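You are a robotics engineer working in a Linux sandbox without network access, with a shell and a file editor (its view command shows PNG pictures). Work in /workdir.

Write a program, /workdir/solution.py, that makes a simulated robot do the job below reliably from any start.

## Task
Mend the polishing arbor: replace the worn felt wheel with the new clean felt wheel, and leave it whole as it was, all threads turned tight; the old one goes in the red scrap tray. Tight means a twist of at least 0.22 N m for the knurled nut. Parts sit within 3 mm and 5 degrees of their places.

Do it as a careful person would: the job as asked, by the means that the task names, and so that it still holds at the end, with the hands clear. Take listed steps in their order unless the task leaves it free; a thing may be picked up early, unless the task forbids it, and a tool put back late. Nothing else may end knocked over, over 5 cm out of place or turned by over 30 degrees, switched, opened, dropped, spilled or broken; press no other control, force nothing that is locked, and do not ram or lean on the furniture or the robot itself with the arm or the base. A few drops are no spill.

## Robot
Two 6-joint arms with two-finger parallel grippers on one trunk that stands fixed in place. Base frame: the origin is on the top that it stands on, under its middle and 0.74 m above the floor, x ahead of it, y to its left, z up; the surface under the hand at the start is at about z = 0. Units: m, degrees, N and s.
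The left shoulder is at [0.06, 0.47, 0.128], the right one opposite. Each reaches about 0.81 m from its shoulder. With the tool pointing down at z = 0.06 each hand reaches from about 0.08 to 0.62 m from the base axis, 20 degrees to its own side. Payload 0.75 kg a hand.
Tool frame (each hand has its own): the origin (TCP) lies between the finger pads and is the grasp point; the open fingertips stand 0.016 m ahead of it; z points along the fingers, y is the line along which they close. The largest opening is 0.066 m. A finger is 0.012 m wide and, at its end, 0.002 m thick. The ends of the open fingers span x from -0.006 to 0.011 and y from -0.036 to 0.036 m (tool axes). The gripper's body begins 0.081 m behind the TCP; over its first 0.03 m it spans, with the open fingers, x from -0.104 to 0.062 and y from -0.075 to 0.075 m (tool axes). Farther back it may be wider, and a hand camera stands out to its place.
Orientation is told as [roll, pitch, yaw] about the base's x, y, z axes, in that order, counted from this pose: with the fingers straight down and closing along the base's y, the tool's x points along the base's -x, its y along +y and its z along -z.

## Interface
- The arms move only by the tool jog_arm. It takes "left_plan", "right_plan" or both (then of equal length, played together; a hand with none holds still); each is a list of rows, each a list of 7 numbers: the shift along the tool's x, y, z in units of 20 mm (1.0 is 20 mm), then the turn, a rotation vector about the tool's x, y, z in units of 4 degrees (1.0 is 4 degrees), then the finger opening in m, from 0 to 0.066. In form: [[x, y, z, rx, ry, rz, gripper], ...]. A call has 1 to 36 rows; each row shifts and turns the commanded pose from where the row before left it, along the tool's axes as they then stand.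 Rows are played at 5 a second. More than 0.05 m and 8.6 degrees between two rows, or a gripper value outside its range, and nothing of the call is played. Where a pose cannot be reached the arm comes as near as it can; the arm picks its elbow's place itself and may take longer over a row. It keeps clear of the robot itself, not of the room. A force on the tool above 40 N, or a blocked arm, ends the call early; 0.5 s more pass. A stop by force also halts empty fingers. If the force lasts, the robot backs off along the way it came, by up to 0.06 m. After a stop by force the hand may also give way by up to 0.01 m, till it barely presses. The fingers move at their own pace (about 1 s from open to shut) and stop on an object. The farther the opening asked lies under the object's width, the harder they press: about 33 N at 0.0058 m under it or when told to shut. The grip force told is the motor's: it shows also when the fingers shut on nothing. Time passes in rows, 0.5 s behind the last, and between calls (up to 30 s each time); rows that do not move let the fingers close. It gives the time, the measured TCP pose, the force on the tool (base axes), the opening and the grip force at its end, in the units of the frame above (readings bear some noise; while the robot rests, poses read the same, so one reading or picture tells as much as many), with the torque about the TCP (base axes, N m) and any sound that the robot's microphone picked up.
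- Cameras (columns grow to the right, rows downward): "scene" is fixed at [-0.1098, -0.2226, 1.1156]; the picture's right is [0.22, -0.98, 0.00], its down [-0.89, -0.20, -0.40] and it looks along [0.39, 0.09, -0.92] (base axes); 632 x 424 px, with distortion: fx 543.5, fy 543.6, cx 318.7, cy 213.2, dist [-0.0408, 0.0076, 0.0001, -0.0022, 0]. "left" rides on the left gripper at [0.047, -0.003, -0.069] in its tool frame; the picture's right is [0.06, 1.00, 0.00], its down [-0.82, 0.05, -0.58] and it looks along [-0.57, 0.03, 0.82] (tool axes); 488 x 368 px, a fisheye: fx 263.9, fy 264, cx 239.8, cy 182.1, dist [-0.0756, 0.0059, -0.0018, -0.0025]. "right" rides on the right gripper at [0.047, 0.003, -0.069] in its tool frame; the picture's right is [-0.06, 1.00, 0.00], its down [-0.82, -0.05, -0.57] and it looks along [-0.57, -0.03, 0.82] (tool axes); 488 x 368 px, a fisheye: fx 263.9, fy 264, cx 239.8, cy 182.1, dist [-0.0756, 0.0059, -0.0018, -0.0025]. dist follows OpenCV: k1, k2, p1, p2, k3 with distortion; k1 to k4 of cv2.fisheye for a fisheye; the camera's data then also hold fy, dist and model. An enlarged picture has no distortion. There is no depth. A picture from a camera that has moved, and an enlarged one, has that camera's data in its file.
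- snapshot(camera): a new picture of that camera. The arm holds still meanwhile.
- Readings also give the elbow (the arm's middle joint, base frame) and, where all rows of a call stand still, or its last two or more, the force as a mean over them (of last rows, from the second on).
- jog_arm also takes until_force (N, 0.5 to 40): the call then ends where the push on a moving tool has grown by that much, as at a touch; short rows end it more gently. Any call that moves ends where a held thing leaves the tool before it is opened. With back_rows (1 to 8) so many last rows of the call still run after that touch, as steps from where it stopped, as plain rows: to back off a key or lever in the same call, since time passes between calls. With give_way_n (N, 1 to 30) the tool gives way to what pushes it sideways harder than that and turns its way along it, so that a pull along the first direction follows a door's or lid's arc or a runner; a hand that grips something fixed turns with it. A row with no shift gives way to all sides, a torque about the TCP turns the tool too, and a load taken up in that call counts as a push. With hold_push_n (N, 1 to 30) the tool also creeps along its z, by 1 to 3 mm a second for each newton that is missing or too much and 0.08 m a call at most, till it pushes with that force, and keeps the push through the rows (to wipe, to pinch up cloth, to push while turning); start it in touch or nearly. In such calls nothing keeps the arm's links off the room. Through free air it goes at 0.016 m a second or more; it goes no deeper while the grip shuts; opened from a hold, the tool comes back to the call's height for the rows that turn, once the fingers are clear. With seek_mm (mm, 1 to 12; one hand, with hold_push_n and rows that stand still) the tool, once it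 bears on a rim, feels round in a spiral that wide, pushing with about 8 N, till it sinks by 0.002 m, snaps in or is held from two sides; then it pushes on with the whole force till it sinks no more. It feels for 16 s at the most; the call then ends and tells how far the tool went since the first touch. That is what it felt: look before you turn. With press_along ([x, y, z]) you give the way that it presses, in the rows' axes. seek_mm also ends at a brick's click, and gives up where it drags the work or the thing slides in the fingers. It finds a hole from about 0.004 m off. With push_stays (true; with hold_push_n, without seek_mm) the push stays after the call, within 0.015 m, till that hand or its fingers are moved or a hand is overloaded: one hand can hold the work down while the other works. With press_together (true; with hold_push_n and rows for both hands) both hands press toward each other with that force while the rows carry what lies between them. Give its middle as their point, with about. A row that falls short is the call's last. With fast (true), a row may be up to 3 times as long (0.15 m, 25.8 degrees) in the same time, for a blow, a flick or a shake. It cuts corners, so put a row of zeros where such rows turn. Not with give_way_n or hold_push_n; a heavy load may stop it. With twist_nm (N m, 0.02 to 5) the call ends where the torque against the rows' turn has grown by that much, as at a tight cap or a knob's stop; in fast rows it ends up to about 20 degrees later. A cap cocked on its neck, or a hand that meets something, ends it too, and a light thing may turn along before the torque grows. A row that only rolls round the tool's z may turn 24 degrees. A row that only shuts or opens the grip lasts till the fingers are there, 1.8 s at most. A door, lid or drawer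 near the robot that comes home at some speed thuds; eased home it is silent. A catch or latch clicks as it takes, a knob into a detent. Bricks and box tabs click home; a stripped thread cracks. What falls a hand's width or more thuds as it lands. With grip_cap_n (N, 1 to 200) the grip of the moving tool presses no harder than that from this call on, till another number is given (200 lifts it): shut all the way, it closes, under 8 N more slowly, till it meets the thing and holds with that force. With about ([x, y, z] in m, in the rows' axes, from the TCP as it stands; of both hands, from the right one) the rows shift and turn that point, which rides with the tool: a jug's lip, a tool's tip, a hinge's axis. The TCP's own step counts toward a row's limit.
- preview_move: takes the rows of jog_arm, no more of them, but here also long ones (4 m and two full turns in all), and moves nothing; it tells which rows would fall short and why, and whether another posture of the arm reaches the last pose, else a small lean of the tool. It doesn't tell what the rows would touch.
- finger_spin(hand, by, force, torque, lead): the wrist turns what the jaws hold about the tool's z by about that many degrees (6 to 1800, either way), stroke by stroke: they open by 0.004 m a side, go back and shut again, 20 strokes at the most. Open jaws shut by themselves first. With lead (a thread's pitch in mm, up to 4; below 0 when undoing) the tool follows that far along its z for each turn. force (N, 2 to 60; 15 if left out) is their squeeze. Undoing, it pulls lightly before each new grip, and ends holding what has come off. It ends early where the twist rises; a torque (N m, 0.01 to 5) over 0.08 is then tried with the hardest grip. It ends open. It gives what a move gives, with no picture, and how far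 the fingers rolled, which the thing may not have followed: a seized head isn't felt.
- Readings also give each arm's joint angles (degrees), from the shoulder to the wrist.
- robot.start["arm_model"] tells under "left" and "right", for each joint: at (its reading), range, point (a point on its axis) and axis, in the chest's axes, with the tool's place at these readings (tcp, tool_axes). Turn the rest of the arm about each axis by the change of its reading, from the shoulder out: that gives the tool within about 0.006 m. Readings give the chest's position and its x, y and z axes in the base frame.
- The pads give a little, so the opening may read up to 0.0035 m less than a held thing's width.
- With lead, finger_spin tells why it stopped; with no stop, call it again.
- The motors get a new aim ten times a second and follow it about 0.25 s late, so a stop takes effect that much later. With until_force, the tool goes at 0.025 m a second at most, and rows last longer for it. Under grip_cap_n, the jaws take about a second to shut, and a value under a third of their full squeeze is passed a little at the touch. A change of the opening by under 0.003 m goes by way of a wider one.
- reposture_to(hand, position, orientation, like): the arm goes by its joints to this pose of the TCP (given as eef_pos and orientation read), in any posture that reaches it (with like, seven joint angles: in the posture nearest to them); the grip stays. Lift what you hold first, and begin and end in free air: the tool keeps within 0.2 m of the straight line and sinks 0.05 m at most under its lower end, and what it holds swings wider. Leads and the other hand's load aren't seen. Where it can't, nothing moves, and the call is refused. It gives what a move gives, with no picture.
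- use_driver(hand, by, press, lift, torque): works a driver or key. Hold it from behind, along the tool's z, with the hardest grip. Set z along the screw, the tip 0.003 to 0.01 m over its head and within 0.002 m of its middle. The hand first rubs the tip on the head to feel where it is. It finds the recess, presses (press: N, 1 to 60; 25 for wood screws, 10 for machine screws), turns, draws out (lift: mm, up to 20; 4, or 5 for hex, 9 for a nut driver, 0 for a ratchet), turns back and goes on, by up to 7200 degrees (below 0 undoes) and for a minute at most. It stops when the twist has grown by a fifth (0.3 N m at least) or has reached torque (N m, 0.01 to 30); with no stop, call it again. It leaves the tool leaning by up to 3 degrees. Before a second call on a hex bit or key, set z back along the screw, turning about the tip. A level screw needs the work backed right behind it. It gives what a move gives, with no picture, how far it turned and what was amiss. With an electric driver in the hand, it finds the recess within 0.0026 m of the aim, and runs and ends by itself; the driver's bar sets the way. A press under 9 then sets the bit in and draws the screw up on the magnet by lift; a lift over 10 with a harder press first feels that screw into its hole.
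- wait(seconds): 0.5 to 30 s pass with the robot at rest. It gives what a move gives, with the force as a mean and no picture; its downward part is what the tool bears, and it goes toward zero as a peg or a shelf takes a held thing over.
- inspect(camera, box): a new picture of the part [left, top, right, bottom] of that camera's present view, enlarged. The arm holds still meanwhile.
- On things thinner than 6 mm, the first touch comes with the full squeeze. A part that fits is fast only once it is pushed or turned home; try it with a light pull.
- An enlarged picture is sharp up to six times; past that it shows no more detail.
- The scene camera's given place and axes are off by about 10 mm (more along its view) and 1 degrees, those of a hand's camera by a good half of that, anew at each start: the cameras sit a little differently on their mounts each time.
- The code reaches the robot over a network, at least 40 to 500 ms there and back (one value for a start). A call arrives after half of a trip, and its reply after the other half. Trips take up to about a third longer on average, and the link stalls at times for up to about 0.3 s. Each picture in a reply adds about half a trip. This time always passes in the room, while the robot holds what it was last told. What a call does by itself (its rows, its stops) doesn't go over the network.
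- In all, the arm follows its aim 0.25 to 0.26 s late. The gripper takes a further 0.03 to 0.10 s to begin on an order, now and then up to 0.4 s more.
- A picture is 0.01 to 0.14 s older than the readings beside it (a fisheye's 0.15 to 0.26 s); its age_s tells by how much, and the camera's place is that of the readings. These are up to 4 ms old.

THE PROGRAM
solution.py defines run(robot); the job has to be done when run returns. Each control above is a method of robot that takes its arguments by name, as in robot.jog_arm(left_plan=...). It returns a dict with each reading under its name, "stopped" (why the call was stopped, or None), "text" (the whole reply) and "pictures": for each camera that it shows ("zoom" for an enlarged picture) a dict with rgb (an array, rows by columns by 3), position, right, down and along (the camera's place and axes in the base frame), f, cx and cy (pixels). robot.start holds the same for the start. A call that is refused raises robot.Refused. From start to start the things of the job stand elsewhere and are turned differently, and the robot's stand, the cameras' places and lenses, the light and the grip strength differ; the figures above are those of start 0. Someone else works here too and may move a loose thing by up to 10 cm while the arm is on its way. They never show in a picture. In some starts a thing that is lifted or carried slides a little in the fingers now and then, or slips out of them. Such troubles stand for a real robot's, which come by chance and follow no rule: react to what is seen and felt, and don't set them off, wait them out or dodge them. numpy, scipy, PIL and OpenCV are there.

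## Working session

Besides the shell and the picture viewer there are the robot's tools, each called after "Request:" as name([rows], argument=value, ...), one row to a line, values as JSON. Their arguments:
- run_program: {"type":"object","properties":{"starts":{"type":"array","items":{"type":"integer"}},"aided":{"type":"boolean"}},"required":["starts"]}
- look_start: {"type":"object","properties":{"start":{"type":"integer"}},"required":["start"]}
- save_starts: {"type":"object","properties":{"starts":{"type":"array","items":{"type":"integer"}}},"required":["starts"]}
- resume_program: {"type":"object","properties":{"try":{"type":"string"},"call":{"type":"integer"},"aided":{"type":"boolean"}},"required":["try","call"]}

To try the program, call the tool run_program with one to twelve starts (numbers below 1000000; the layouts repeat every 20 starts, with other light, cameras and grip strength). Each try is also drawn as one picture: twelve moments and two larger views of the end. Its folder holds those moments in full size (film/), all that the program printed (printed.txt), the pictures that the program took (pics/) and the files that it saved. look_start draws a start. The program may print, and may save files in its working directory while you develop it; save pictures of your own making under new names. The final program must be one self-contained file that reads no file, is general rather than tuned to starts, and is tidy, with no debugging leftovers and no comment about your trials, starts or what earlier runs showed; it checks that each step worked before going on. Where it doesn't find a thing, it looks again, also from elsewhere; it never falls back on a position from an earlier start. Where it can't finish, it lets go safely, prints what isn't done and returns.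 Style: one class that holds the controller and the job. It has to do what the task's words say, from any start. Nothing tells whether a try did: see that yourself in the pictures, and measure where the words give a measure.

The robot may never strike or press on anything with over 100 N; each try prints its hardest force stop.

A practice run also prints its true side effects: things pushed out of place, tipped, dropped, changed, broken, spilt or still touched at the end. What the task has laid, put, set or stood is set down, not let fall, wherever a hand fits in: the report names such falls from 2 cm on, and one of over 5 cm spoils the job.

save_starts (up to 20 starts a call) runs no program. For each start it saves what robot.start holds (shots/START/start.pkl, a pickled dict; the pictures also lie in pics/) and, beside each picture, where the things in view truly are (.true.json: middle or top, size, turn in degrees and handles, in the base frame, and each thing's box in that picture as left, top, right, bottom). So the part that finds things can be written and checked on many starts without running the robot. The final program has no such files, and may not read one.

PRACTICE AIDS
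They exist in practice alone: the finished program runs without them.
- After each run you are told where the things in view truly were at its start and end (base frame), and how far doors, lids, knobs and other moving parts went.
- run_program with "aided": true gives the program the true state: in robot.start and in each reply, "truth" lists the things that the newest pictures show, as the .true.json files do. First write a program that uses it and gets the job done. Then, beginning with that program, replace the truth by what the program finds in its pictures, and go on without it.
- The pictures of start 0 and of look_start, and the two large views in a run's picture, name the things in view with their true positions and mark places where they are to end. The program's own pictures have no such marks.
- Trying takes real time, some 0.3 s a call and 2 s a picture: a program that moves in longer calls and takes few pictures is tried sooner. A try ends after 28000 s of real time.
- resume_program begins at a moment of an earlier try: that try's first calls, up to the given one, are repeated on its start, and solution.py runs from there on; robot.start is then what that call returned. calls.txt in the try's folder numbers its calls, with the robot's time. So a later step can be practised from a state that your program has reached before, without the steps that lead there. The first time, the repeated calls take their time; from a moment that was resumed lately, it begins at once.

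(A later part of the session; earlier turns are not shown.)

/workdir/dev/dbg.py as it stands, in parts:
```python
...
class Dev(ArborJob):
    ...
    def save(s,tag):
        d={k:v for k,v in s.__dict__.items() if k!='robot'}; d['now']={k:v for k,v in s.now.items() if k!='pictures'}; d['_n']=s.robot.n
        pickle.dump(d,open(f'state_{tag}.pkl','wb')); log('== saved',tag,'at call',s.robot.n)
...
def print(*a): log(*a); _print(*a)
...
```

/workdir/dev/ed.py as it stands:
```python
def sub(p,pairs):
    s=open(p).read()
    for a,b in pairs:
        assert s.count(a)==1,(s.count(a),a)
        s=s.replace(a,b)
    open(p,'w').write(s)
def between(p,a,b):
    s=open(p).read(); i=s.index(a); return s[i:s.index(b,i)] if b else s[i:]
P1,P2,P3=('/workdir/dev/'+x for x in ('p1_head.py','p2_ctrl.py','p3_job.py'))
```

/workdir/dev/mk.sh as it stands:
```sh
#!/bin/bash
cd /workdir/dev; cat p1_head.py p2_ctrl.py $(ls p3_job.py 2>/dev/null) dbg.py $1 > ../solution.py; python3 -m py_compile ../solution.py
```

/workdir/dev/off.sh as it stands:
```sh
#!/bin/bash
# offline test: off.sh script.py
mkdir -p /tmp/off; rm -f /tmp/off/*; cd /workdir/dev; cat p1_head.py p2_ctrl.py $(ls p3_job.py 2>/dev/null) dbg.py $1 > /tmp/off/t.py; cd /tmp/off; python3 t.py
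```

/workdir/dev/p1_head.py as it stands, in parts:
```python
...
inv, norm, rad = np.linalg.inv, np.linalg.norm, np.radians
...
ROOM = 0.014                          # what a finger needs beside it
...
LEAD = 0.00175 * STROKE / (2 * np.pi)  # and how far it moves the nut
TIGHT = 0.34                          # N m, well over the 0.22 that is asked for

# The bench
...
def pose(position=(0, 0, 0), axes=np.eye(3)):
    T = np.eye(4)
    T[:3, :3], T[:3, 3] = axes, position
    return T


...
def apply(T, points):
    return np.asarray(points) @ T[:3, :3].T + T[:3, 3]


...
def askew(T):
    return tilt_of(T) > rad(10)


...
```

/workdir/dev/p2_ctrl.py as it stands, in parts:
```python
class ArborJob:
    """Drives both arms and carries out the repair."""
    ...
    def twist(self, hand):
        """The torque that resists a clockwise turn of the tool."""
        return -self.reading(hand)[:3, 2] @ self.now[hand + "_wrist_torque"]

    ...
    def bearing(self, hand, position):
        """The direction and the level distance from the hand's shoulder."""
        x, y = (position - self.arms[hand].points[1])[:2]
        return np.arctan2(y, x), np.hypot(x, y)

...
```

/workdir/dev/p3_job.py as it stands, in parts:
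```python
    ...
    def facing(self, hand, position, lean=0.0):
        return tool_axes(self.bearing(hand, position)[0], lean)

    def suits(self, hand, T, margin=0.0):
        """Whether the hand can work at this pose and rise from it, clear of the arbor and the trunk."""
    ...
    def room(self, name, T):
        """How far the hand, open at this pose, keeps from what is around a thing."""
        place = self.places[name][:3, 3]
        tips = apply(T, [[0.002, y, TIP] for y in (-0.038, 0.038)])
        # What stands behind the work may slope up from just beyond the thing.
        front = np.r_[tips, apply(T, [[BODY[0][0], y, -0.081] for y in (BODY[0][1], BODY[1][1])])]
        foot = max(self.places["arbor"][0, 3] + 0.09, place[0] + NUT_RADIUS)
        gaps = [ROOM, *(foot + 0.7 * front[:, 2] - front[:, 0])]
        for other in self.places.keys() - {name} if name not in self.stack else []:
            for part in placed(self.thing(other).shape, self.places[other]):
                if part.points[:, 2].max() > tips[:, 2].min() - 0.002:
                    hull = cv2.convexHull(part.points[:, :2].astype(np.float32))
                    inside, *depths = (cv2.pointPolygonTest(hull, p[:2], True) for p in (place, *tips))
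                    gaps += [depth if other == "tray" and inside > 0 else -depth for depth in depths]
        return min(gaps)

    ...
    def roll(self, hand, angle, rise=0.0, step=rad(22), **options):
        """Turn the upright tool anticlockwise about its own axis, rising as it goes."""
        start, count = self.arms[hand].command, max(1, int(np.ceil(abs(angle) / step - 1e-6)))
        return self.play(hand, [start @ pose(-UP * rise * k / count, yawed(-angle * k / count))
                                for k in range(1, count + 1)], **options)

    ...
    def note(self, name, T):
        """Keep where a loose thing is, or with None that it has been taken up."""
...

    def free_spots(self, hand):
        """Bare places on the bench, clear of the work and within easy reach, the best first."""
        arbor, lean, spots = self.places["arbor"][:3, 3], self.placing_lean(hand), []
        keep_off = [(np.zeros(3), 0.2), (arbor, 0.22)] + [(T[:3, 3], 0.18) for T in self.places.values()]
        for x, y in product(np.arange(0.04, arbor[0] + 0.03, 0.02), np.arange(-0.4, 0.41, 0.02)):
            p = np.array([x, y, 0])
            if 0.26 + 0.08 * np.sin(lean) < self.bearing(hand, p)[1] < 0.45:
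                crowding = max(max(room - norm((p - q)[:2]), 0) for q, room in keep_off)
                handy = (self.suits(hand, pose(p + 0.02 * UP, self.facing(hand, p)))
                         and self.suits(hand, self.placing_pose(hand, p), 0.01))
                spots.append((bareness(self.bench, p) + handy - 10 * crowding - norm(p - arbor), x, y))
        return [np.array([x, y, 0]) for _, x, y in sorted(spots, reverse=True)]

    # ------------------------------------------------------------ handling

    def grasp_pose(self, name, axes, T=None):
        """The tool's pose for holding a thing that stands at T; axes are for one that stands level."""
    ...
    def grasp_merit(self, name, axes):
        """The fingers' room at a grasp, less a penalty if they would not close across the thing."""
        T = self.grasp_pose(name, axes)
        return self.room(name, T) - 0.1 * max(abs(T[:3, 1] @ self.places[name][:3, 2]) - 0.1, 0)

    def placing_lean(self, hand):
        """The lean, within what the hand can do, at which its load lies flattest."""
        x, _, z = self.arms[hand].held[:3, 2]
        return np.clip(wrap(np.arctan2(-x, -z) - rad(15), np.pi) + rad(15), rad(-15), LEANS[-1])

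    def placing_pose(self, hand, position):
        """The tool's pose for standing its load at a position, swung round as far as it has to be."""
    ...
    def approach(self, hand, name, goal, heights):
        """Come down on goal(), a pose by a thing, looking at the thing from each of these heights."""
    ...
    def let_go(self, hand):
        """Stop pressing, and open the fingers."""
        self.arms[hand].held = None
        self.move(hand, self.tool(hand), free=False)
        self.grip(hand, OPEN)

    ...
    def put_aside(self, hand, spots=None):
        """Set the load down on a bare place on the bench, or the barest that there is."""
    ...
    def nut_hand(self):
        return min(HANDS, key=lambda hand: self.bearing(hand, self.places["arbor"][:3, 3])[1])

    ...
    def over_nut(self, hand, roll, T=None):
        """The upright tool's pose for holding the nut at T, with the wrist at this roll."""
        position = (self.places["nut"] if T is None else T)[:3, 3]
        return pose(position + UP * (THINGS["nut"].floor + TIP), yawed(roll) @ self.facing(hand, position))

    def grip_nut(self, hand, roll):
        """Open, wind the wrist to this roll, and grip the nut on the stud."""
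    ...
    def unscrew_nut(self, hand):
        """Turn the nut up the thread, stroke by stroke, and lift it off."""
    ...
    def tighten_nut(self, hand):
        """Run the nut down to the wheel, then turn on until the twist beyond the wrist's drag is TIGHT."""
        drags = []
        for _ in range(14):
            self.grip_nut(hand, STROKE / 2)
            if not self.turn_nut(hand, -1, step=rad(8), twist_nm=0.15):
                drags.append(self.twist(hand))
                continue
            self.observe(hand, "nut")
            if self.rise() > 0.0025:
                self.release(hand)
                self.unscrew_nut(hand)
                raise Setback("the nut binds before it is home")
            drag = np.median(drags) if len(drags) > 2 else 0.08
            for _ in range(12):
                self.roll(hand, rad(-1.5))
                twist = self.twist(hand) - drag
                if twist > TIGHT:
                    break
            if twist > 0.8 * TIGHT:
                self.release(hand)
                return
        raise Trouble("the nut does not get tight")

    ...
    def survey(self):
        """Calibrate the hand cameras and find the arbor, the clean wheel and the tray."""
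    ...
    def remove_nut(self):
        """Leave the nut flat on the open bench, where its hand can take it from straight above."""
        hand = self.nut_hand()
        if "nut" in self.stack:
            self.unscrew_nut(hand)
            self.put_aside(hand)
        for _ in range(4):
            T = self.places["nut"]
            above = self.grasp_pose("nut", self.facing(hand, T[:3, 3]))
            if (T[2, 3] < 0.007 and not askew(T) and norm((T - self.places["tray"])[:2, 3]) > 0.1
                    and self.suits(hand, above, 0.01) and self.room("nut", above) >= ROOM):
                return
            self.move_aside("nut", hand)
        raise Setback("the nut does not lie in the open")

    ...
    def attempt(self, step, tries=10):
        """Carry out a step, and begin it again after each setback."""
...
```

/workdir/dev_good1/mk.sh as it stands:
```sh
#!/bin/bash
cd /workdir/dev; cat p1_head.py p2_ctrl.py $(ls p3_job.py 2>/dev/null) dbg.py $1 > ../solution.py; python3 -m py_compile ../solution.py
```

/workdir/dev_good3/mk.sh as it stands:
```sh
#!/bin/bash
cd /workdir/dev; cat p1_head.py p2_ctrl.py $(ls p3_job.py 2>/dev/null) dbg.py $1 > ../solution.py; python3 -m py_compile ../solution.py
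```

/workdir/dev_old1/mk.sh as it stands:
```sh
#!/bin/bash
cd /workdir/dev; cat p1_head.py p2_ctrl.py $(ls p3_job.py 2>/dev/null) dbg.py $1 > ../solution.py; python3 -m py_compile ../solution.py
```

```bash
cd /workdir; tail -18 runs/056_start417/calls.txt; cat > /workdir/solution.py <<'EOF'
import numpy as np
def run(robot):
    r=robot.start
    h=min(("left","right"),key=lambda h:r[h+"_finger_gap"])
    print(h,r[h+"_eef_pos"],r[h+"_finger_gap"],"twist at the end of tightening",r[h+"_wrist_torque"])
    out=[]
    for i in range(30):
        r=robot.jog_arm(**{h+"_plan":[[0,0,0,0,0,-0.25,0.0]]})
        out.append("%.1f:%.2f"%(r[h+"_orientation"][2],r[h+"_wrist_torque"][2]))
    print(" ".join(out))
EOF
```

```text
485 807.7 s jog_arm
486 809.9 s jog_arm
487 811.2 s wait
488 811.5 s inspect
489 813.9 s jog_arm
490 814.9 s jog_arm
491 815.9 s jog_arm
492 816.9 s jog_arm
493 818.0 s jog_arm
494 819.0 s jog_arm
495 820.0 s jog_arm
496 821.0 s jog_arm
497 822.9 s jog_arm
498 824.7 s jog_arm
499 826.0 s wait
500 826.3 s inspect
501 828.8 s jog_arm
502 833.3 s jog_arm
```

View /workdir/runs/056_start417/film.png

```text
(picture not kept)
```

Request:
resume_program(try="056_start417", call=495)

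```text
start 417: the program ran to its end; ended at 851 s after 30 calls; force stops 0; side effects: none; picture: runs/057_start417/film.png
truly, at the start (base frame, m): clean felt wheel middle [0.174, 0.263, 0.022], turned 39.0 degrees; knurled nut middle [0.255, 0.02, 0.126], turned -90.0 degrees; worn felt wheel middle [0.255, 0.02, 0.095], turned -90.0 degrees; felt scrap top [0.26, -0.21, 0.004], turned -93.0 degrees; red scrap tray middle [0.26, -0.21, 0.015], turned -93.0 degrees; leaflet middle [0.558, -0.056, 0.133], turned -100.0 degrees
truly, at the end (base frame, m): clean felt wheel middle [0.174, 0.263, 0.022], turned 39.0 degrees; knurled nut middle [0.172, 0.039, 0.009], turned -71.0 degrees; worn felt wheel middle [0.26, -0.204, 0.026], turned -103.0 degrees; felt scrap top [0.261, -0.209, 0.004], turned -93.0 degrees; red scrap tray middle [0.261, -0.209, 0.015], turned -93.0 degrees
left [-0.1004, 0.1471, 0.1627] 0.0 twist at the end of tightening [-0.23, 0.04, -0.03]
121.4:0.00 122.3:-0.01 123.4:0.00 124.6:0.04 125.5:-0.01 126.5:0.01 127.4:-0.03 128.4:-0.02 129.3:-0.01 130.2:0.00 131.2:0.00 132.5:-0.01 133.6:0.02 134.2:0.00 135.4:-0.02 136.3:0.00 137.3:-0.01 138.4:-0.02 139.5:-0.04 140.6:-0.04 141.5:0.01 142.2:0.00 143.3:-0.01 144.3:-0.01 145.3:0.00 146.3:-0.01 147.4:-0.06 148.2:-0.02 149.4:-0.01 150.3:-0.01
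```

```bash
cd /workdir; cat dev/p1_head.py dev/p2_ctrl.py dev/p3_job.py > solution.py; cat >> solution.py <<'EOF'
def run(robot):
    s=ArborJob(robot); s.run(); h=s.nut_hand()
    s.approach(h,"arbor",lambda: s.over_nut(h,0),(0.03,0))
    s.grip_nut(h,0)
    out=[]
    for i in range(40):
        s.roll(h,rad(1.0 if i<34 else 8)); out.append(-s.twist(h))
    print('peak loosening twist %.2f, free drag %.2f;'%(max(out),np.median(out[-4:])),' '.join('%d'%(100*x) for x in out))
EOF
python3 -m py_compile solution.py
```

```text
(no output)
```

Request:
run_program(starts=[417,406,418,415,423,422])

```text
start 417: the program ran to its end; ended at 678 s after 417 calls; force stops 0; side effects: felt nut is still touched; picture: runs/058_start417/film.png
truly, at the start (base frame, m): clean felt wheel middle [0.174, 0.263, 0.022], turned 39.0 degrees; knurled nut middle [0.255, 0.02, 0.126], turned -90.0 degrees; worn felt wheel middle [0.255, 0.02, 0.095], turned -90.0 degrees; felt scrap top [0.26, -0.21, 0.004], turned -93.0 degrees; red scrap tray middle [0.26, -0.21, 0.015], turned -93.0 degrees; leaflet middle [0.558, -0.056, 0.133], turned -100.0 degrees
truly, at the end (base frame, m): clean felt wheel middle [0.255, 0.02, 0.095], turned 90.0 degrees; knurled nut middle [0.255, 0.02, 0.126], turned -131.0 degrees; worn felt wheel middle [0.26, -0.205, 0.026], turned -103.0 degrees; felt scrap top [0.261, -0.208, 0.004], turned -93.0 degrees; red scrap tray middle [0.261, -0.208, 0.015], turned -93.0 degrees; leaflet middle [0.558, -0.056, 0.133], turned -100.0 degrees
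Setback: the clean wheel slipped out of the fingers.
Done: the clean wheel is on, its nut is tight, and the worn wheel is in the tray.
peak loosening twist 0.41, free drag 0.04; 16 33 41 39 34 32 30 30 29 25 26 24 19 20 17 14 16 14 10 8 8 8 5 8 4 5 8 5 8 8 8 6 5 7 8 4 6 5 2 3

start 406: the program ran to its end; ended at 876 s after 507 calls; force stops 0; side effects: felt nut is still touched; picture: runs/058_start406/film.png
truly, at the start (base frame, m): clean felt wheel middle [0.35, 0.181, 0.022], turned 0.0 degrees; knurled nut middle [0.255, -0.03, 0.126], turned -90.0 degrees; worn felt wheel middle [0.255, -0.03, 0.095], turned -90.0 degrees; felt scrap top [0.26, -0.26, 0.004], turned -93.0 degrees; red scrap tray middle [0.26, -0.26, 0.015], turned -93.0 degrees; leaflet middle [0.542, 0.009, 0.133], turned -98.0 degrees
truly, at the end (base frame, m): clean felt wheel middle [0.255, -0.03, 0.095], turned -90.0 degrees; knurled nut middle [0.255, -0.03, 0.126], turned -121.0 degrees; worn felt wheel middle [0.261, -0.26, 0.026], turned -110.0 degrees; felt scrap top [0.26, -0.26, 0.004], turned -93.0 degrees; red scrap tray middle [0.26, -0.26, 0.015], turned -93.0 degrees; leaflet middle [0.542, 0.009, 0.133], turned -98.0 degrees
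Setback: the nut does not sit square in the fingers.
Setback: the nut does not sit square in the fingers.
Done: the clean wheel is on, its nut is tight, and the worn wheel is in the tray.
peak loosening twist 0.39, free drag 0.05; 16 24 38 37 32 35 29 27 26 30 19 24 19 19 20 14 8 3 13 4 5 8 3 3 9 4 7 2 5 3 4 2 0 7 5 5 5 3 7 2

start 418: the program ran to its end; ended at 559 s after 416 calls; force stops 0; side effects: felt nut is still touched; picture: runs/058_start418/film.png
truly, at the start (base frame, m): clean felt wheel middle [0.188, 0.249, 0.022], turned 4.0 degrees; knurled nut middle [0.255, 0.02, 0.126], turned -90.0 degrees; worn felt wheel middle [0.255, 0.02, 0.095], turned -90.0 degrees; felt scrap top [0.26, -0.21, 0.004], turned -93.0 degrees; red scrap tray middle [0.26, -0.21, 0.015], turned -93.0 degrees; leaflet middle [0.539, 0.118, 0.133], turned -83.0 degrees
truly, at the end (base frame, m): clean felt wheel middle [0.255, 0.02, 0.095], turned -90.0 degrees; knurled nut middle [0.255, 0.02, 0.126], turned -134.0 degrees; worn felt wheel middle [0.262, -0.209, 0.026], turned -104.0 degrees; felt scrap top [0.261, -0.209, 0.004], turned -93.0 degrees; red scrap tray middle [0.261, -0.209, 0.015], turned -93.0 degrees; leaflet middle [0.539, 0.118, 0.133], turned -83.0 degrees
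Done: the clean wheel is on, its nut is tight, and the worn wheel is in the tray.
peak loosening twist 0.37, free drag 0.07; 10 24 36 37 33 34 33 29 27 22 26 24 18 20 19 17 15 12 8 6 4 6 9 4 8 9 5 6 5 7 4 7 4 9 3 3 3 8 7 6

start 415: the program ran to its end; ended at 794 s after 541 calls; force stops 0; side effects: felt nut is still touched; picture: runs/058_start415/film.png
truly, at the start (base frame, m): clean felt wheel middle [0.106, 0.134, 0.022], turned -170.0 degrees; knurled nut middle [0.205, -0.03, 0.126], turned -90.0 degrees; worn felt wheel middle [0.205, -0.03, 0.095], turned -90.0 degrees; felt scrap top [0.21, -0.26, 0.004], turned -93.0 degrees; leaflet middle [0.482, 0.013, 0.133], turned -99.0 degrees; red scrap tray middle [0.21, -0.26, 0.015], turned -93.0 degrees
truly, at the end (base frame, m): clean felt wheel middle [0.205, -0.03, 0.095], turned -90.0 degrees; knurled nut middle [0.205, -0.03, 0.126], turned -176.0 degrees; worn felt wheel middle [0.212, -0.26, 0.026], turned -109.0 degrees; felt scrap top [0.21, -0.26, 0.004], turned -93.0 degrees; red scrap tray middle [0.21, -0.26, 0.015], turned -93.0 degrees; leaflet middle [0.482, 0.013, 0.133], turned -99.0 degrees
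Setback: the nut slipped out of the fingers.
Done: the clean wheel is on, its nut is tight, and the worn wheel is in the tray.
peak loosening twist 0.32, free drag 0.03; 12 28 32 29 32 24 27 24 21 22 19 20 18 15 10 13 12 5 7 4 8 5 5 1 4 7 6 8 3 5 5 6 9 7 2 4 0 2 4 3

start 423: the program ran to its end; ended at 579 s after 405 calls; force stops 0; side effects: felt nut is still touched; picture: runs/058_start423/film.png
truly, at the start (base frame, m): clean felt wheel middle [0.392, 0.153, 0.022], turned -141.0 degrees; knurled nut middle [0.305, 0.02, 0.126], turned -90.0 degrees; worn felt wheel middle [0.305, 0.02, 0.095], turned -90.0 degrees; felt scrap top [0.31, -0.21, 0.004], turned -93.0 degrees; red scrap tray middle [0.31, -0.21, 0.015], turned -93.0 degrees; leaflet middle [0.603, -0.027, 0.133], turned -91.0 degrees
truly, at the end (base frame, m): clean felt wheel middle [0.305, 0.02, 0.095], turned -90.0 degrees; knurled nut middle [0.305, 0.02, 0.126], turned -131.0 degrees; worn felt wheel middle [0.312, -0.209, 0.026], turned -108.0 degrees; felt scrap top [0.311, -0.209, 0.004], turned -93.0 degrees; red scrap tray middle [0.311, -0.209, 0.015], turned -93.0 degrees; leaflet middle [0.603, -0.027, 0.133], turned -91.0 degrees
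Done: the clean wheel is on, its nut is tight, and the worn wheel is in the tray.
peak loosening twist 0.37, free drag 0.07; 16 18 37 36 36 34 33 33 28 32 30 22 17 21 20 15 18 14 8 9 7 5 6 3 3 8 7 5 6 7 4 5 8 7 7 3 4 6 7 9

start 422: the program ran to its end; ended at 633 s after 435 calls; force stops 0; side effects: felt nut is still touched; picture: runs/058_start422/film.png
truly, at the start (base frame, m): clean felt wheel middle [0.218, 0.199, 0.022], turned -32.0 degrees; knurled nut middle [0.305, -0.03, 0.126], turned -90.0 degrees; worn felt wheel middle [0.305, -0.03, 0.095], turned -90.0 degrees; felt scrap top [0.31, -0.26, 0.004], turned -93.0 degrees; red scrap tray middle [0.31, -0.26, 0.015], turned -93.0 degrees; leaflet middle [0.578, -0.105, 0.133], turned -83.0 degrees
truly, at the end (base frame, m): clean felt wheel middle [0.305, -0.03, 0.095], turned -91.0 degrees; knurled nut middle [0.305, -0.03, 0.126], turned -142.0 degrees; worn felt wheel middle [0.312, -0.258, 0.026], turned -111.0 degrees; felt scrap top [0.311, -0.259, 0.004], turned -93.0 degrees; red scrap tray middle [0.311, -0.259, 0.015], turned -93.0 degrees; leaflet middle [0.578, -0.105, 0.133], turned -83.0 degrees
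Setback: the worn wheel slipped out of the fingers.
Done: the clean wheel is on, its nut is tight, and the worn wheel is in the tray.
peak loosening twist 0.39, free drag 0.03; 12 10 27 33 39 36 38 32 32 31 30 25 24 22 19 17 18 14 16 10 9 6 1 6 5 7 6 6 4 6 8 9 7 5 7 5 4 2 5 2
```

```bash
cd /workdir; cat dev/p1_head.py dev/p2_ctrl.py dev/p3_job.py > solution.py; cat >> solution.py <<'EOF'
def run(robot):
    s=ArborJob(robot); s.survey(); h=s.nut_hand()
    s.approach(h,"arbor",lambda: s.over_nut(h,0),(0.03,0))
    s.grip_nut(h,0)
    out=[]
    for i in range(30):
        s.roll(h,rad(1.0)); out.append(-s.twist(h))
    print('as found, loosening:',' '.join('%d'%(100*x) for x in out))
    out=[]
    for i in range(50):
        s.roll(h,rad(-1.5)); out.append(s.twist(h))
        heard=[l for l in s.now['text'].split('\n') if 'heard' in l]
        if heard: print(i,heard)
        if out[-1]>0.8: break
    print('tightening:',' '.join('%d'%(100*x) for x in out))
    s.let_go(h); s.grip_nut(h,0)
    out=[]
    for i in range(44):
        s.roll(h,rad(1.0)); out.append(-s.twist(h))
    print('loosening again:',' '.join('%d'%(100*x) for x in out))
    s.let_go(h)
EOF
python3 -m py_compile solution.py
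```

```text
(no output)
```

Request:
run_program(starts=[415,418,423])

```text
start 415: the program ran to its end; ended at 134 s after 136 calls; force stops 0; side effects: none; picture: runs/059_start415/film.png
truly, at the start (base frame, m): clean felt wheel middle [0.106, 0.134, 0.022], turned -170.0 degrees; knurled nut middle [0.205, -0.03, 0.126], turned -90.0 degrees; worn felt wheel middle [0.205, -0.03, 0.095], turned -90.0 degrees; felt scrap top [0.21, -0.26, 0.004], turned -93.0 degrees; leaflet middle [0.482, 0.013, 0.133], turned -99.0 degrees; red scrap tray middle [0.21, -0.26, 0.015], turned -93.0 degrees
truly, at the end (base frame, m): clean felt wheel middle [0.106, 0.134, 0.022], turned -170.0 degrees; knurled nut middle [0.205, -0.03, 0.126], turned -50.0 degrees; worn felt wheel middle [0.205, -0.03, 0.095], turned -90.0 degrees; felt scrap top [0.21, -0.26, 0.004], turned -93.0 degrees; red scrap tray middle [0.21, -0.26, 0.015], turned -93.0 degrees; leaflet middle [0.482, 0.013, 0.133], turned -99.0 degrees
as found, loosening: 13 19 26 31 41 46 45 43 45 45 42 47 43 41 36 43 36 34 32 31 28 26 28 24 20 18 15 11 9 12
tightening: 11 11 14 18 23 24 23 27 31 28 32 37 40 38 42 47 44 46 43 46 55 59 70 80
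loosening again: 14 18 20 30 38 42 46 44 46 47 46 46 42 38 42 42 36 32 34 31 21 26 24 19 16 16 13 15 13 11 8 7 5 7 9 7 9 6 8 7 7 8 8 8

start 418: the program ran to its end; ended at 142 s after 162 calls; force stops 0; side effects: none; picture: runs/059_start418/film.png
truly, at the start (base frame, m): clean felt wheel middle [0.188, 0.249, 0.022], turned 4.0 degrees; knurled nut middle [0.255, 0.02, 0.126], turned -90.0 degrees; worn felt wheel middle [0.255, 0.02, 0.095], turned -90.0 degrees; felt scrap top [0.26, -0.21, 0.004], turned -93.0 degrees; red scrap tray middle [0.26, -0.21, 0.015], turned -93.0 degrees; leaflet middle [0.539, 0.118, 0.133], turned -83.0 degrees
truly, at the end (base frame, m): clean felt wheel middle [0.188, 0.249, 0.022], turned 4.0 degrees; knurled nut middle [0.255, 0.02, 0.126], turned -47.0 degrees; worn felt wheel middle [0.255, 0.02, 0.095], turned -90.0 degrees; felt scrap top [0.26, -0.21, 0.004], turned -93.0 degrees; red scrap tray middle [0.26, -0.21, 0.015], turned -93.0 degrees; leaflet middle [0.539, 0.118, 0.133], turned -83.0 degrees
as found, loosening: 14 32 44 43 45 46 42 44 42 40 39 38 39 32 33 31 29 23 27 26 17 16 20 16 17 10 8 8 8 7
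tightening: 2 5 10 11 16 16 17 20 25 27 29 20 15 18 22 25 29 30 34 37 38 40 43 47 43 43 42 49 50 60 73 69 73 72 76 75 75 73 68 43 50 43 43 47 49 68 70 76 76 34
loosening again: 19 26 39 43 43 47 43 43 49 43 42 37 38 37 35 32 30 28 25 21 21 19 17 12 12 12 8 12 10 5 7 2 6 8 4 10 10 7 6 3 6 3 7 10

start 423: the program ran to its end; ended at 126 s after 131 calls; force stops 0; side effects: none; picture: runs/059_start423/film.png
truly, at the start (base frame, m): clean felt wheel middle [0.392, 0.153, 0.022], turned -141.0 degrees; knurled nut middle [0.305, 0.02, 0.126], turned -90.0 degrees; worn felt wheel middle [0.305, 0.02, 0.095], turned -90.0 degrees; felt scrap top [0.31, -0.21, 0.004], turned -93.0 degrees; red scrap tray middle [0.31, -0.21, 0.015], turned -93.0 degrees; leaflet middle [0.603, -0.027, 0.133], turned -91.0 degrees
truly, at the end (base frame, m): clean felt wheel middle [0.392, 0.153, 0.022], turned -141.0 degrees; knurled nut middle [0.305, 0.02, 0.126], turned -47.0 degrees; worn felt wheel middle [0.305, 0.02, 0.095], turned -90.0 degrees; felt scrap top [0.31, -0.21, 0.004], turned -93.0 degrees; red scrap tray middle [0.31, -0.21, 0.015], turned -93.0 degrees; leaflet middle [0.603, -0.027, 0.133], turned -91.0 degrees
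as found, loosening: 14 31 37 45 39 41 38 35 26 20 13 12 11 6 24 27 39 37 45 47 46 44 47 48 40 42 43 41 31 35
tightening: -23 6 33 38 40 40 43 45 45 43 44 48 57 75 81
loosening again: 13 30 44 47 46 49 43 47 44 45 40 39 35 35 32 35 27 28 30 24 24 19 13 14 18 19 9 6 8 5 7 6 7 5 4 5 6 3 4 7 7 7 3 5
```

```bash
cd /workdir/dev; python3 - <<'EOF'
from ed import *
sub(P1,[('''TIGHT = 0.34                          # N m, well over the 0.22 that is asked for
''','''TIGHT = 0.32                          # N m, well over the 0.22 that is asked for
FIRM = 0.46                           # N m, the twist at which the nut is turned no farther
''')])
sub(P3,[('''        """Run the nut down to the wheel, then turn on until the twist beyond the wrist's drag is TIGHT."""''',
'''        """Run the nut down to the wheel, then turn it home, feeling the twist beyond the wrist's drag."""'''),
('''            drag = np.median(drags) if len(drags) > 2 else 0.08
            for _ in range(12):
                self.roll(hand, rad(-1.5))
                twist = self.twist(hand) - drag
                if twist > TIGHT:
                    break
            if twist > 0.8 * TIGHT:
''','''            drag, twists = np.median(drags) if len(drags) > 2 else 0.08, []
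            while len(twists) < 24 and max(twists, default=0) < FIRM:
                self.roll(hand, rad(-1.5))
                twists.append(self.twist(hand) - drag)
            if max(twists) > TIGHT:
''')])
EOF
awk 'length>110' p1_head.py p2_ctrl.py p3_job.py; cd ..; cat dev/p1_head.py dev/p2_ctrl.py dev/p3_job.py > solution.py; cat >> solution.py <<'EOF'
class T(ArborJob):
    seen=[]
    def twist(s,h):
        t=super().twist(h); s.seen.append(t); return t
    def play(s,h,*a,**k):
        try: return super().play(h,*a,**k)
        finally:
            if 'crack' in s.now['text']: print('CRACK')
def run(robot):
    s=T(robot); s.seen=[]; s.run(); h=s.nut_hand()
    print('tightening',' '.join('%d'%(100*x) for x in s.seen))
    s.approach(h,"arbor",lambda: s.over_nut(h,0),(0.03,0))
    s.grip_nut(h,0)
    out=[]
    for i in range(14):
        s.roll(h,rad(1.0)); out.append(-s.twist(h))
    print('loosening',' '.join('%d'%(100*x) for x in out)); s.let_go(h)
EOF
python3 -m py_compile solution.py
```

```text
(no output)
```

Request:
run_program(starts=[424,425,426,427,428,429,430,431])

```text
start 424: the program ran to its end; ended at 701 s after 469 calls; force stops 0; side effects: none; picture: runs/060_start424/film.png
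truly, at the start (base frame, m): clean felt wheel middle [0.318, 0.204, 0.022], turned -82.0 degrees; knurled nut middle [0.305, 0.02, 0.126], turned -90.0 degrees; worn felt wheel middle [0.305, 0.02, 0.095], turned -90.0 degrees; felt scrap top [0.31, -0.21, 0.004], turned -93.0 degrees; red scrap tray middle [0.31, -0.21, 0.015], turned -93.0 degrees; leaflet middle [0.567, 0.08, 0.133], turned -91.0 degrees
truly, at the end (base frame, m): clean felt wheel middle [0.305, 0.02, 0.095], turned -91.0 degrees; knurled nut middle [0.305, 0.02, 0.126], turned 86.0 degrees; worn felt wheel middle [0.31, -0.206, 0.026], turned -105.0 degrees; felt scrap top [0.311, -0.209, 0.004], turned -93.0 degrees; red scrap tray middle [0.311, -0.209, 0.015], turned -93.0 degrees; leaflet middle [0.567, 0.08, 0.133], turned -91.0 degrees
Setback: the nut slipped out of the fingers.
Setback: the nut slipped out of the fingers.
Setback: the nut slipped out of the fingers.
Done: the clean wheel is on, its nut is tight, and the worn wheel is in the tray.
tightening 7 6 6 6 4 5 12 29 30 34 36 41 41 44 43 47 43 43 66
loosening 16 6 11 2 7 25 31 39 41 46 44 46 46 46

start 425: the program crashed; ended at 2013 s after 1646 calls; force stops 0; side effects: none; picture: runs/060_start425/film.png
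truly, at the start (base frame, m): clean felt wheel middle [0.23, 0.154, 0.022], turned -129.0 degrees; knurled nut middle [0.205, -0.03, 0.126], turned -90.0 degrees; worn felt wheel middle [0.205, -0.03, 0.095], turned -90.0 degrees; felt scrap top [0.21, -0.26, 0.004], turned -93.0 degrees; leaflet middle [0.46, 0.096, 0.133], turned -80.0 degrees; red scrap tray middle [0.21, -0.26, 0.015], turned -93.0 degrees
truly, at the end (base frame, m): clean felt wheel middle [0.23, 0.154, 0.022], turned -129.0 degrees; knurled nut middle [0.083, -0.178, 0.009], turned -169.0 degrees; worn felt wheel middle [0.205, -0.03, 0.095], turned -90.0 degrees; felt scrap top [0.21, -0.26, 0.004], turned -93.0 degrees; red scrap tray middle [0.21, -0.26, 0.015], turned -93.0 degrees; leaflet middle [0.46, 0.096, 0.133], turned -80.0 degrees
Setback: the nut does not lie in the open.
Setback: the nut does not lie in the open.
Setback: the nut does not lie in the open.
Setback: the nut does not lie in the open.
Setback: the nut does not lie in the open.
Setback: the nut does not lie in the open.
Setback: the nut does not lie in the open.
Setback: the nut does not lie in the open.
Setback: the nut does not lie in the open.
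Setback: the nut does not lie in the open.
Stopped: there were too many setbacks. Not done: take off the nut; put the worn wheel in the tray; mount the clean wheel; put on the nut and tighten it.
tightening 
Traceback (most recent call last):
  File "solution.py", line 1440, in run
    s.grip_nut(h,0)
    ~~~~~~~~~~^^^^^
  File "solution.py", line 1120, in grip_nut
    raise Setback("the nut has come off the stud")
<run_path>.Setback: the nut has come off the stud

start 426: the program ran to its end; ended at 558 s after 410 calls; force stops 0; side effects: none; picture: runs/060_start426/film.png
truly, at the start (base frame, m): clean felt wheel middle [0.35, 0.181, 0.022], turned 0.0 degrees; knurled nut middle [0.255, -0.03, 0.126], turned -90.0 degrees; worn felt wheel middle [0.255, -0.03, 0.095], turned -90.0 degrees; felt scrap top [0.26, -0.26, 0.004], turned -93.0 degrees; red scrap tray middle [0.26, -0.26, 0.015], turned -93.0 degrees; leaflet middle [0.542, 0.009, 0.133], turned -98.0 degrees
truly, at the end (base frame, m): clean felt wheel middle [0.255, -0.03, 0.095], turned -91.0 degrees; knurled nut middle [0.255, -0.03, 0.126], turned 154.0 degrees; worn felt wheel middle [0.266, -0.266, 0.026], turned -112.0 degrees; felt scrap top [0.26, -0.26, 0.004], turned -93.0 degrees; red scrap tray middle [0.26, -0.26, 0.015], turned -93.0 degrees; leaflet middle [0.542, 0.009, 0.133], turned -98.0 degrees
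Done: the clean wheel is on, its nut is tight, and the worn wheel is in the tray.
tightening 7 4 5 6 3 1 6 34 38 42 42 39 45 46 41 45 56
loosening 13 27 23 21 9 11 17 27 36 42 45 45 43 46

start 427: the program ran to its end; ended at 633 s after 431 calls; force stops 0; side effects: none; picture: runs/060_start427/film.png
truly, at the start (base frame, m): clean felt wheel middle [0.156, 0.314, 0.022], turned 44.0 degrees; knurled nut middle [0.255, 0.07, 0.126], turned -90.0 degrees; worn felt wheel middle [0.255, 0.07, 0.095], turned -90.0 degrees; felt scrap top [0.26, -0.16, 0.004], turned -93.0 degrees; leaflet middle [0.441, 0.186, 0.133], turned -94.0 degrees; red scrap tray middle [0.26, -0.16, 0.015], turned -93.0 degrees
truly, at the end (base frame, m): clean felt wheel middle [0.255, 0.07, 0.095], turned 90.0 degrees; knurled nut middle [0.255, 0.07, 0.126], turned 141.0 degrees; worn felt wheel middle [0.26, -0.157, 0.026], turned -103.0 degrees; felt scrap top [0.261, -0.159, 0.004], turned -93.0 degrees; leaflet middle [0.441, 0.186, 0.133], turned -94.0 degrees; red scrap tray middle [0.261, -0.159, 0.015], turned -93.0 degrees
Done: the clean wheel is on, its nut is tight, and the worn wheel is in the tray.
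tightening 6 4 6 5 5 5 -11 16 29 29 31 33 37 42 43 46 46 40 46 50 49 48 45 38 30 29 7 13 18 31
loosening 12 14 18 24 34 42 42 40 46 42 46 44 41 45

start 428: the program ran to its end; ended at 661 s after 399 calls; force stops 0; side effects: none; picture: runs/060_start428/film.png
truly, at the start (base frame, m): clean felt wheel middle [0.356, 0.221, 0.022], turned -49.0 degrees; knurled nut middle [0.305, 0.02, 0.126], turned -90.0 degrees; worn felt wheel middle [0.305, 0.02, 0.095], turned -90.0 degrees; felt scrap top [0.31, -0.21, 0.004], turned -93.0 degrees; red scrap tray middle [0.31, -0.21, 0.015], turned -93.0 degrees; leaflet middle [0.599, 0.102, 0.133], turned -90.0 degrees
truly, at the end (base frame, m): clean felt wheel middle [0.305, 0.02, 0.095], turned -91.0 degrees; knurled nut middle [0.305, 0.02, 0.126], turned 144.0 degrees; worn felt wheel middle [0.31, -0.211, 0.026], turned -108.0 degrees; felt scrap top [0.31, -0.209, 0.004], turned -93.0 degrees; red scrap tray middle [0.31, -0.209, 0.015], turned -93.0 degrees; leaflet middle [0.599, 0.102, 0.133], turned -90.0 degrees
Done: the clean wheel is on, its nut is tight, and the worn wheel is in the tray.
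tightening 7 6 9 6 5 2 -9 15 24 33 33 37 35 41 45 45 44 45 43 44 58
loosening 6 23 14 11 8 17 24 33 43 43 45 45 46 43

start 429: the program ran to its end; ended at 671 s after 400 calls; force stops 0; side effects: none; picture: runs/060_start429/film.png
truly, at the start (base frame, m): clean felt wheel middle [0.338, 0.172, 0.022], turned -17.0 degrees; knurled nut middle [0.305, 0.02, 0.126], turned -90.0 degrees; worn felt wheel middle [0.305, 0.02, 0.095], turned -90.0 degrees; felt scrap top [0.31, -0.21, 0.004], turned -93.0 degrees; red scrap tray middle [0.31, -0.21, 0.015], turned -93.0 degrees; leaflet middle [0.559, 0.044, 0.133], turned -87.0 degrees
truly, at the end (base frame, m): clean felt wheel middle [0.305, 0.02, 0.095], turned -91.0 degrees; knurled nut middle [0.305, 0.02, 0.126], turned 142.0 degrees; worn felt wheel middle [0.312, -0.208, 0.026], turned -107.0 degrees; felt scrap top [0.311, -0.209, 0.004], turned -93.0 degrees; leaflet middle [0.559, 0.044, 0.133], turned -87.0 degrees; red scrap tray middle [0.311, -0.209, 0.015], turned -93.0 degrees
Done: the clean wheel is on, its nut is tight, and the worn wheel is in the tray.
tightening 7 1 5 5 6 2 -11 16 29 39 39 42 43 42 44 43 48 40 57
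loosening 12 23 16 16 20 16 17 28 32 30 41 41 45 44

start 430: the program ran to its end; ended at 614 s after 372 calls; force stops 0; side effects: none; picture: runs/060_start430/film.png
truly, at the start (base frame, m): clean felt wheel middle [0.282, 0.21, 0.022], turned 117.0 degrees; knurled nut middle [0.255, -0.03, 0.126], turned -90.0 degrees; worn felt wheel middle [0.255, -0.03, 0.095], turned -90.0 degrees; felt scrap top [0.26, -0.26, 0.004], turned -93.0 degrees; red scrap tray middle [0.26, -0.26, 0.015], turned -93.0 degrees; leaflet middle [0.555, 0.012, 0.133], turned -84.0 degrees
truly, at the end (base frame, m): clean felt wheel middle [0.255, -0.03, 0.095], turned 89.0 degrees; knurled nut middle [0.255, -0.03, 0.126], turned 153.0 degrees; worn felt wheel middle [0.263, -0.259, 0.026], turned -109.0 degrees; felt scrap top [0.261, -0.26, 0.004], turned -93.0 degrees; red scrap tray middle [0.261, -0.26, 0.015], turned -93.0 degrees; leaflet middle [0.555, 0.012, 0.133], turned -84.0 degrees
Done: the clean wheel is on, its nut is tight, and the worn wheel is in the tray.
tightening 3 7 7 5 6 5 18 40 40 43 48 46 46 46 48 66
loosening 12 30 44 41 45 42 43 42 40 36 40 37 34 37

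start 431: the program ran to its end; ended at 731 s after 399 calls; force stops 0; side effects: none; picture: runs/060_start431/film.png
truly, at the start (base frame, m): clean felt wheel middle [0.185, 0.279, 0.022], turned 170.0 degrees; knurled nut middle [0.205, 0.07, 0.126], turned -90.0 degrees; worn felt wheel middle [0.205, 0.07, 0.095], turned -90.0 degrees; felt scrap top [0.21, -0.16, 0.004], turned -93.0 degrees; red scrap tray middle [0.21, -0.16, 0.015], turned -93.0 degrees; leaflet middle [0.487, 0.118, 0.133], turned -93.0 degrees
truly, at the end (base frame, m): clean felt wheel middle [0.205, 0.07, 0.095], turned 90.0 degrees; knurled nut middle [0.205, 0.07, 0.126], turned 163.0 degrees; worn felt wheel middle [0.209, -0.158, 0.026], turned -101.0 degrees; felt scrap top [0.21, -0.159, 0.004], turned -93.0 degrees; red scrap tray middle [0.21, -0.159, 0.015], turned -93.0 degrees; leaflet middle [0.487, 0.118, 0.133], turned -93.0 degrees
Done: the clean wheel is on, its nut is tight, and the worn wheel is in the tray.
tightening 7 4 7 10 6 3 -6 15 37 37 37 37 43 39 48 48 43 44 45 48 55
loosening 16 29 42 41 44 43 42 42 44 42 44 37 38 35
```

```bash
cd /workdir; cat > dev/e24.py <<'EOF'
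_b=bareness
def bareness(view,spot,doubt=0):
    r=_b(view,spot,doubt)
    if view.name!='scene': print('hand sees',spot.round(2),'%.2f'%r,'v',view.n)
    return r
class D(Dev):
    def free_spots(s,h):
        r=super().free_spots(h); print('spots',[(tuple(p[:2].round(2).tolist()),round(float(_b(s.bench,p)),2)) for p in r[:8]]); print({k:(v[:3,3]*1e3).round().tolist() for k,v in s.places.items()}); return r
def run(robot):
    s=D(robot); s.attempt(s.survey); h=s.nut_hand(); s.unscrew_nut(h); s.save('off'); s.put_aside(h); s.save('aside')
    T=s.places['nut']; a=s.grasp_pose('nut',s.facing(h,T[:3,3])); print(T[:3,3],s.suits(h,a,0.01),s.room('nut',a))
EOF
dev/mk.sh e24.py
```

```text
(no output)
```

Request:
run_program(starts=[425])

```text
start 425: the program ran to its end; ended at 178 s after 121 calls; force stops 0; side effects: none; picture: runs/061_start425/film.png
truly, at the start (base frame, m): clean felt wheel middle [0.23, 0.154, 0.022], turned -129.0 degrees; knurled nut middle [0.205, -0.03, 0.126], turned -90.0 degrees; worn felt wheel middle [0.205, -0.03, 0.095], turned -90.0 degrees; felt scrap top [0.21, -0.26, 0.004], turned -93.0 degrees; leaflet middle [0.46, 0.096, 0.133], turned -80.0 degrees; red scrap tray middle [0.21, -0.26, 0.015], turned -93.0 degrees
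truly, at the end (base frame, m): clean felt wheel middle [0.23, 0.154, 0.022], turned -129.0 degrees; knurled nut middle [0.083, -0.179, 0.009], turned -88.0 degrees; worn felt wheel middle [0.205, -0.03, 0.095], turned -90.0 degrees; felt scrap top [0.21, -0.26, 0.004], turned -93.0 degrees; red scrap tray middle [0.21, -0.26, 0.015], turned -93.0 degrees; leaflet middle [0.46, 0.096, 0.133], turned -80.0 degrees
spots [((0.08, -0.18), 0.78), ((0.06, -0.18), 0.61), ((0.04, -0.2), 0.49), ((0.06, -0.2), 0.62), ((0.08, -0.2), 0.76), ((0.06, -0.16), 0.61), ((0.04, -0.18), 0.49), ((0.1, -0.2), 0.79)]
{'arbor': [202.0, -31.0, 0.0], 'clean wheel': [229.0, 153.0, 0.0], 'tray': [206.0, -262.0, 0.0], 'worn wheel': [202.0, -31.0, 73.0]}
hand sees [ 0.08 -0.18  0.  ] 0.94 v 107
[ 0.0797 -0.1798 -0.0015] True 0.013337048256460008
```

View /workdir/runs/060_start425/film.png

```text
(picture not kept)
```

```bash
cd /workdir/dev; python3 - <<'EOF'
from ed import *
sub(P3,[('''        place = self.places[name][:3, 3]
        tips = apply(T, [[0.002''','''        place = self.places.get(name, T)[:3, 3]
        tips = apply(T, [[0.002'''),
('''        gaps = [ROOM, *(foot + 0.7 * front[:, 2] - front[:, 0])]
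''','''        gaps = list(foot + 0.7 * front[:, 2] - front[:, 0])
'''),
('''        return self.room(name, T) - 0.1 * max(abs(T[:3, 1] @ self.places[name][:3, 2]) - 0.1, 0)
''','''        return min(self.room(name, T), ROOM) - 0.1 * max(abs(T[:3, 1] @ self.places[name][:3, 2]) - 0.1, 0)

    def in_the_open(self, hand, name, T, spare=0.0):
        """Whether a hand can take a thing that stands at T from straight above, with room to spare."""
        above = self.grasp_pose(name, self.facing(hand, T[:3, 3]), T)
        return (norm((T - self.places["tray"])[:2, 3]) > 0.1 and self.suits(hand, above, 0.01 - spare)
                and self.room(name, above) >= ROOM + spare)
'''),
(between(P3,'    def free_spots','    # ------------------------------------------------------------ handling'),
'''    def free_spots(self, hand):
        """Bare places on the bench for a hand's load, clear of the work and in easy reach, the best first."""
        arbor, lean = self.places["arbor"][:3, 3], self.placing_lean(hand)
        keep_off = [(np.zeros(3), 0.2), (arbor, 0.22)] + [(T[:3, 3], 0.18) for T in self.places.values()]
        handy, awkward = [], []
        for x, y in product(np.arange(0.04, arbor[0] + 0.03, 0.02), np.arange(-0.4, 0.41, 0.02)):
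            p = np.array([x, y, 0])
            if 0.26 + 0.08 * np.sin(lean) < self.bearing(hand, p)[1] < 0.45:
                crowding = max(max(room - norm((p - q)[:2]), 0) for q, room in keep_off)
                spots = handy if (self.in_the_open(hand, self.arms[hand].load, pose(p), 0.01)
                                  and self.suits(hand, self.placing_pose(hand, p), 0.01)) else awkward
                spots.append((bareness(self.bench, p) - 10 * crowding - norm(p - arbor), x, y))
        return [np.array([x, y, 0]) for _, x, y in sorted(handy or awkward, reverse=True)]

'''),
('''            above = self.grasp_pose("nut", self.facing(hand, T[:3, 3]))
            if (T[2, 3] < 0.007 and not askew(T) and norm((T - self.places["tray"])[:2, 3]) > 0.1
                    and self.suits(hand, above, 0.01) and self.room("nut", above) >= ROOM):
''','''            if T[2, 3] < 0.007 and not askew(T) and self.in_the_open(hand, "nut", T):
''')])
EOF
awk 'length>110' p1_head.py p2_ctrl.py p3_job.py
cat > t73.py <<'EOF'
import glob,copy,time,collections
files=sorted(glob.glob('/workdir/runs/04[89]_*/state_survey.pkl')+glob.glob('/workdir/runs/05[04]_*/state_survey.pkl')+glob.glob('/workdir/runs/061_*/state_survey.pkl'))
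def load(f):
    d=pickle.load(open(f,'rb')); s=ArborJob.__new__(ArborJob); s.__dict__.update(d); return s
def hold(s,h,name,axes):
    T=s.grasp_pose(name,axes); s.arms[h].held=inv(T)@s.places[name]; s.arms[h].load=name; s.note(name,None)
for f in files:
    s=load(f); h=s.nut_hand(); hold(s,h,'nut',s.facing(h,s.places['nut'][:3,3]))
    t=time.process_time(); sp=s.free_spots(h); t=time.process_time()-t
    alt=[sp[0]]
    for p in sp:
        if all(norm(p-q)>0.1 for q in alt) and len(alt)<4: alt.append(p)
    st=int(f.split('start')[1].split('/')[0])
    print(st%20,st,h[0],(s.places['arbor'][:2,3]*100).round(),len(sp),'%.1fs'%t,s.in_the_open(h,'nut',pose(sp[0]),0.01),[tuple((p[:2]*100).round().astype(int).tolist()) for p in alt])
EOF
./off.sh t73.py | sort -n
```

```text
0 300 l [31. 12.] 20 0.4s True [(30, 36), (16, 4)]
0 320 l [31. 12.] 20 0.4s True [(30, 34), (16, 4)]
0 340 l [31. 12.] 20 0.4s True [(30, 36), (16, 4)]
0 400 l [31. 12.] 20 0.4s True [(30, 36), (16, 4)]
1 301 l [26.  7.] 25 0.3s True [(8, 20), (20, 24), (12, 4)]
1 321 l [26.  7.] 25 0.3s True [(8, 20), (20, 24), (12, 4)]
1 341 l [26.  7.] 24 0.3s True [(8, 20), (20, 24), (12, 4)]
1 401 l [26.  7.] 25 0.3s True [(8, 20), (20, 24), (12, 4)]
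2 302 r [30. -3.] 37 0.4s True [(14, -18), (4, -20), (14, -8)]
2 342 r [30. -3.] 37 0.5s True [(14, -18), (4, -20), (14, -8)]
2 402 r [30. -3.] 37 0.5s True [(14, -18), (4, -20), (14, -8)]
3 303 l [31.  3.] 80 0.6s True [(20, 22), (12, 16), (30, 30), (14, 6)]
3 323 l [31.  2.] 80 0.6s True [(20, 22), (12, 16), (28, 30), (32, 40)]
3 403 l [31.  3.] 80 0.8s True [(20, 22), (12, 16), (28, 30), (32, 40)]
4 304 l [31.  2.] 65 0.6s True [(14, 18), (4, 20), (32, 40), (14, 8)]
4 404 l [31.  2.] 64 0.7s True [(12, 16), (32, 40), (14, 6), (20, 24)]
5 305 r [20. -3.] 6 0.2s True [(4, -20)]
5 345 r [20. -3.] 6 0.2s True [(4, -20)]
5 405 r [20. -3.] 6 0.2s True [(4, -20)]
5 425 r [20. -3.] 6 0.2s True [(6, -18)]
6 326 r [25. -2.] 14 0.2s True [(8, -20)]
6 406 r [25. -2.] 13 0.3s True [(8, -20)]
7 327 l [26.  7.] 26 0.3s True [(6, 18), (26, 26), (12, 4), (16, 22)]
7 347 l [26.  7.] 25 0.3s True [(4, 20), (26, 26), (16, 22), (12, 6)]
7 407 l [26.  7.] 27 0.4s True [(6, 18), (26, 26), (12, 4), (16, 22)]
8 328 l [31.  2.] 77 0.8s True [(16, 18), (6, 20), (32, 40), (14, 8)]
8 408 l [31.  3.] 81 0.9s True [(14, 16), (4, 20), (20, 24), (32, 40)]
9 329 l [30.  2.] 73 0.7s True [(14, 18), (4, 20), (30, 36), (22, 26)]
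9 349 l [30.  2.] 73 0.7s True [(14, 18), (4, 20), (30, 36), (22, 26)]
9 409 l [30.  2.] 73 0.7s True [(14, 18), (4, 20), (22, 26), (14, 8)]
10 330 r [25. -3.] 15 0.3s True [(8, -20)]
10 350 r [25. -3.] 15 0.3s True [(8, -20)]
10 410 r [25. -3.] 15 0.3s True [(8, -20)]
11 311 l [21.  8.] 6 0.2s True [(4, 20)]
11 351 l [21.  8.] 6 0.1s True [(4, 20)]
11 411 l [21.  8.] 6 0.2s True [(4, 20)]
12 332 l [30.  1.] 74 0.8s True [(14, 16), (4, 20), (30, 36), (20, 24)]
13 333 l [30.  7.] 49 0.6s True [(12, 20), (12, 10), (22, 26), (30, 34)]
14 334 l [31.  2.] 80 0.8s True [(14, 18), (30, 36), (4, 20), (22, 26)]
15 315 r [21. -2.] 6 0.2s True [(4, -20)]
15 355 r [21. -2.] 6 0.2s True [(4, -20)]
16 316 r [30. -2.] 36 0.5s True [(14, -18), (4, -20), (14, -8)]
16 336 r [30. -3.] 36 0.5s True [(14, -18), (4, -20), (14, -8)]
16 356 r [30. -3.] 36 0.5s True [(14, -18), (4, -20), (14, -8)]
17 317 l [26.  2.] 23 0.4s True [(10, 14), (12, 4), (20, 18)]
18 318 l [26.  2.] 13 0.3s True [(4, 18)]
18 358 l [26.  2.] 13 0.3s True [(4, 18)]
19 319 l [21.  3.] 6 0.2s True [(4, 16)]
19 359 l [21.  2.] 6 0.2s True [(4, 16)]
```

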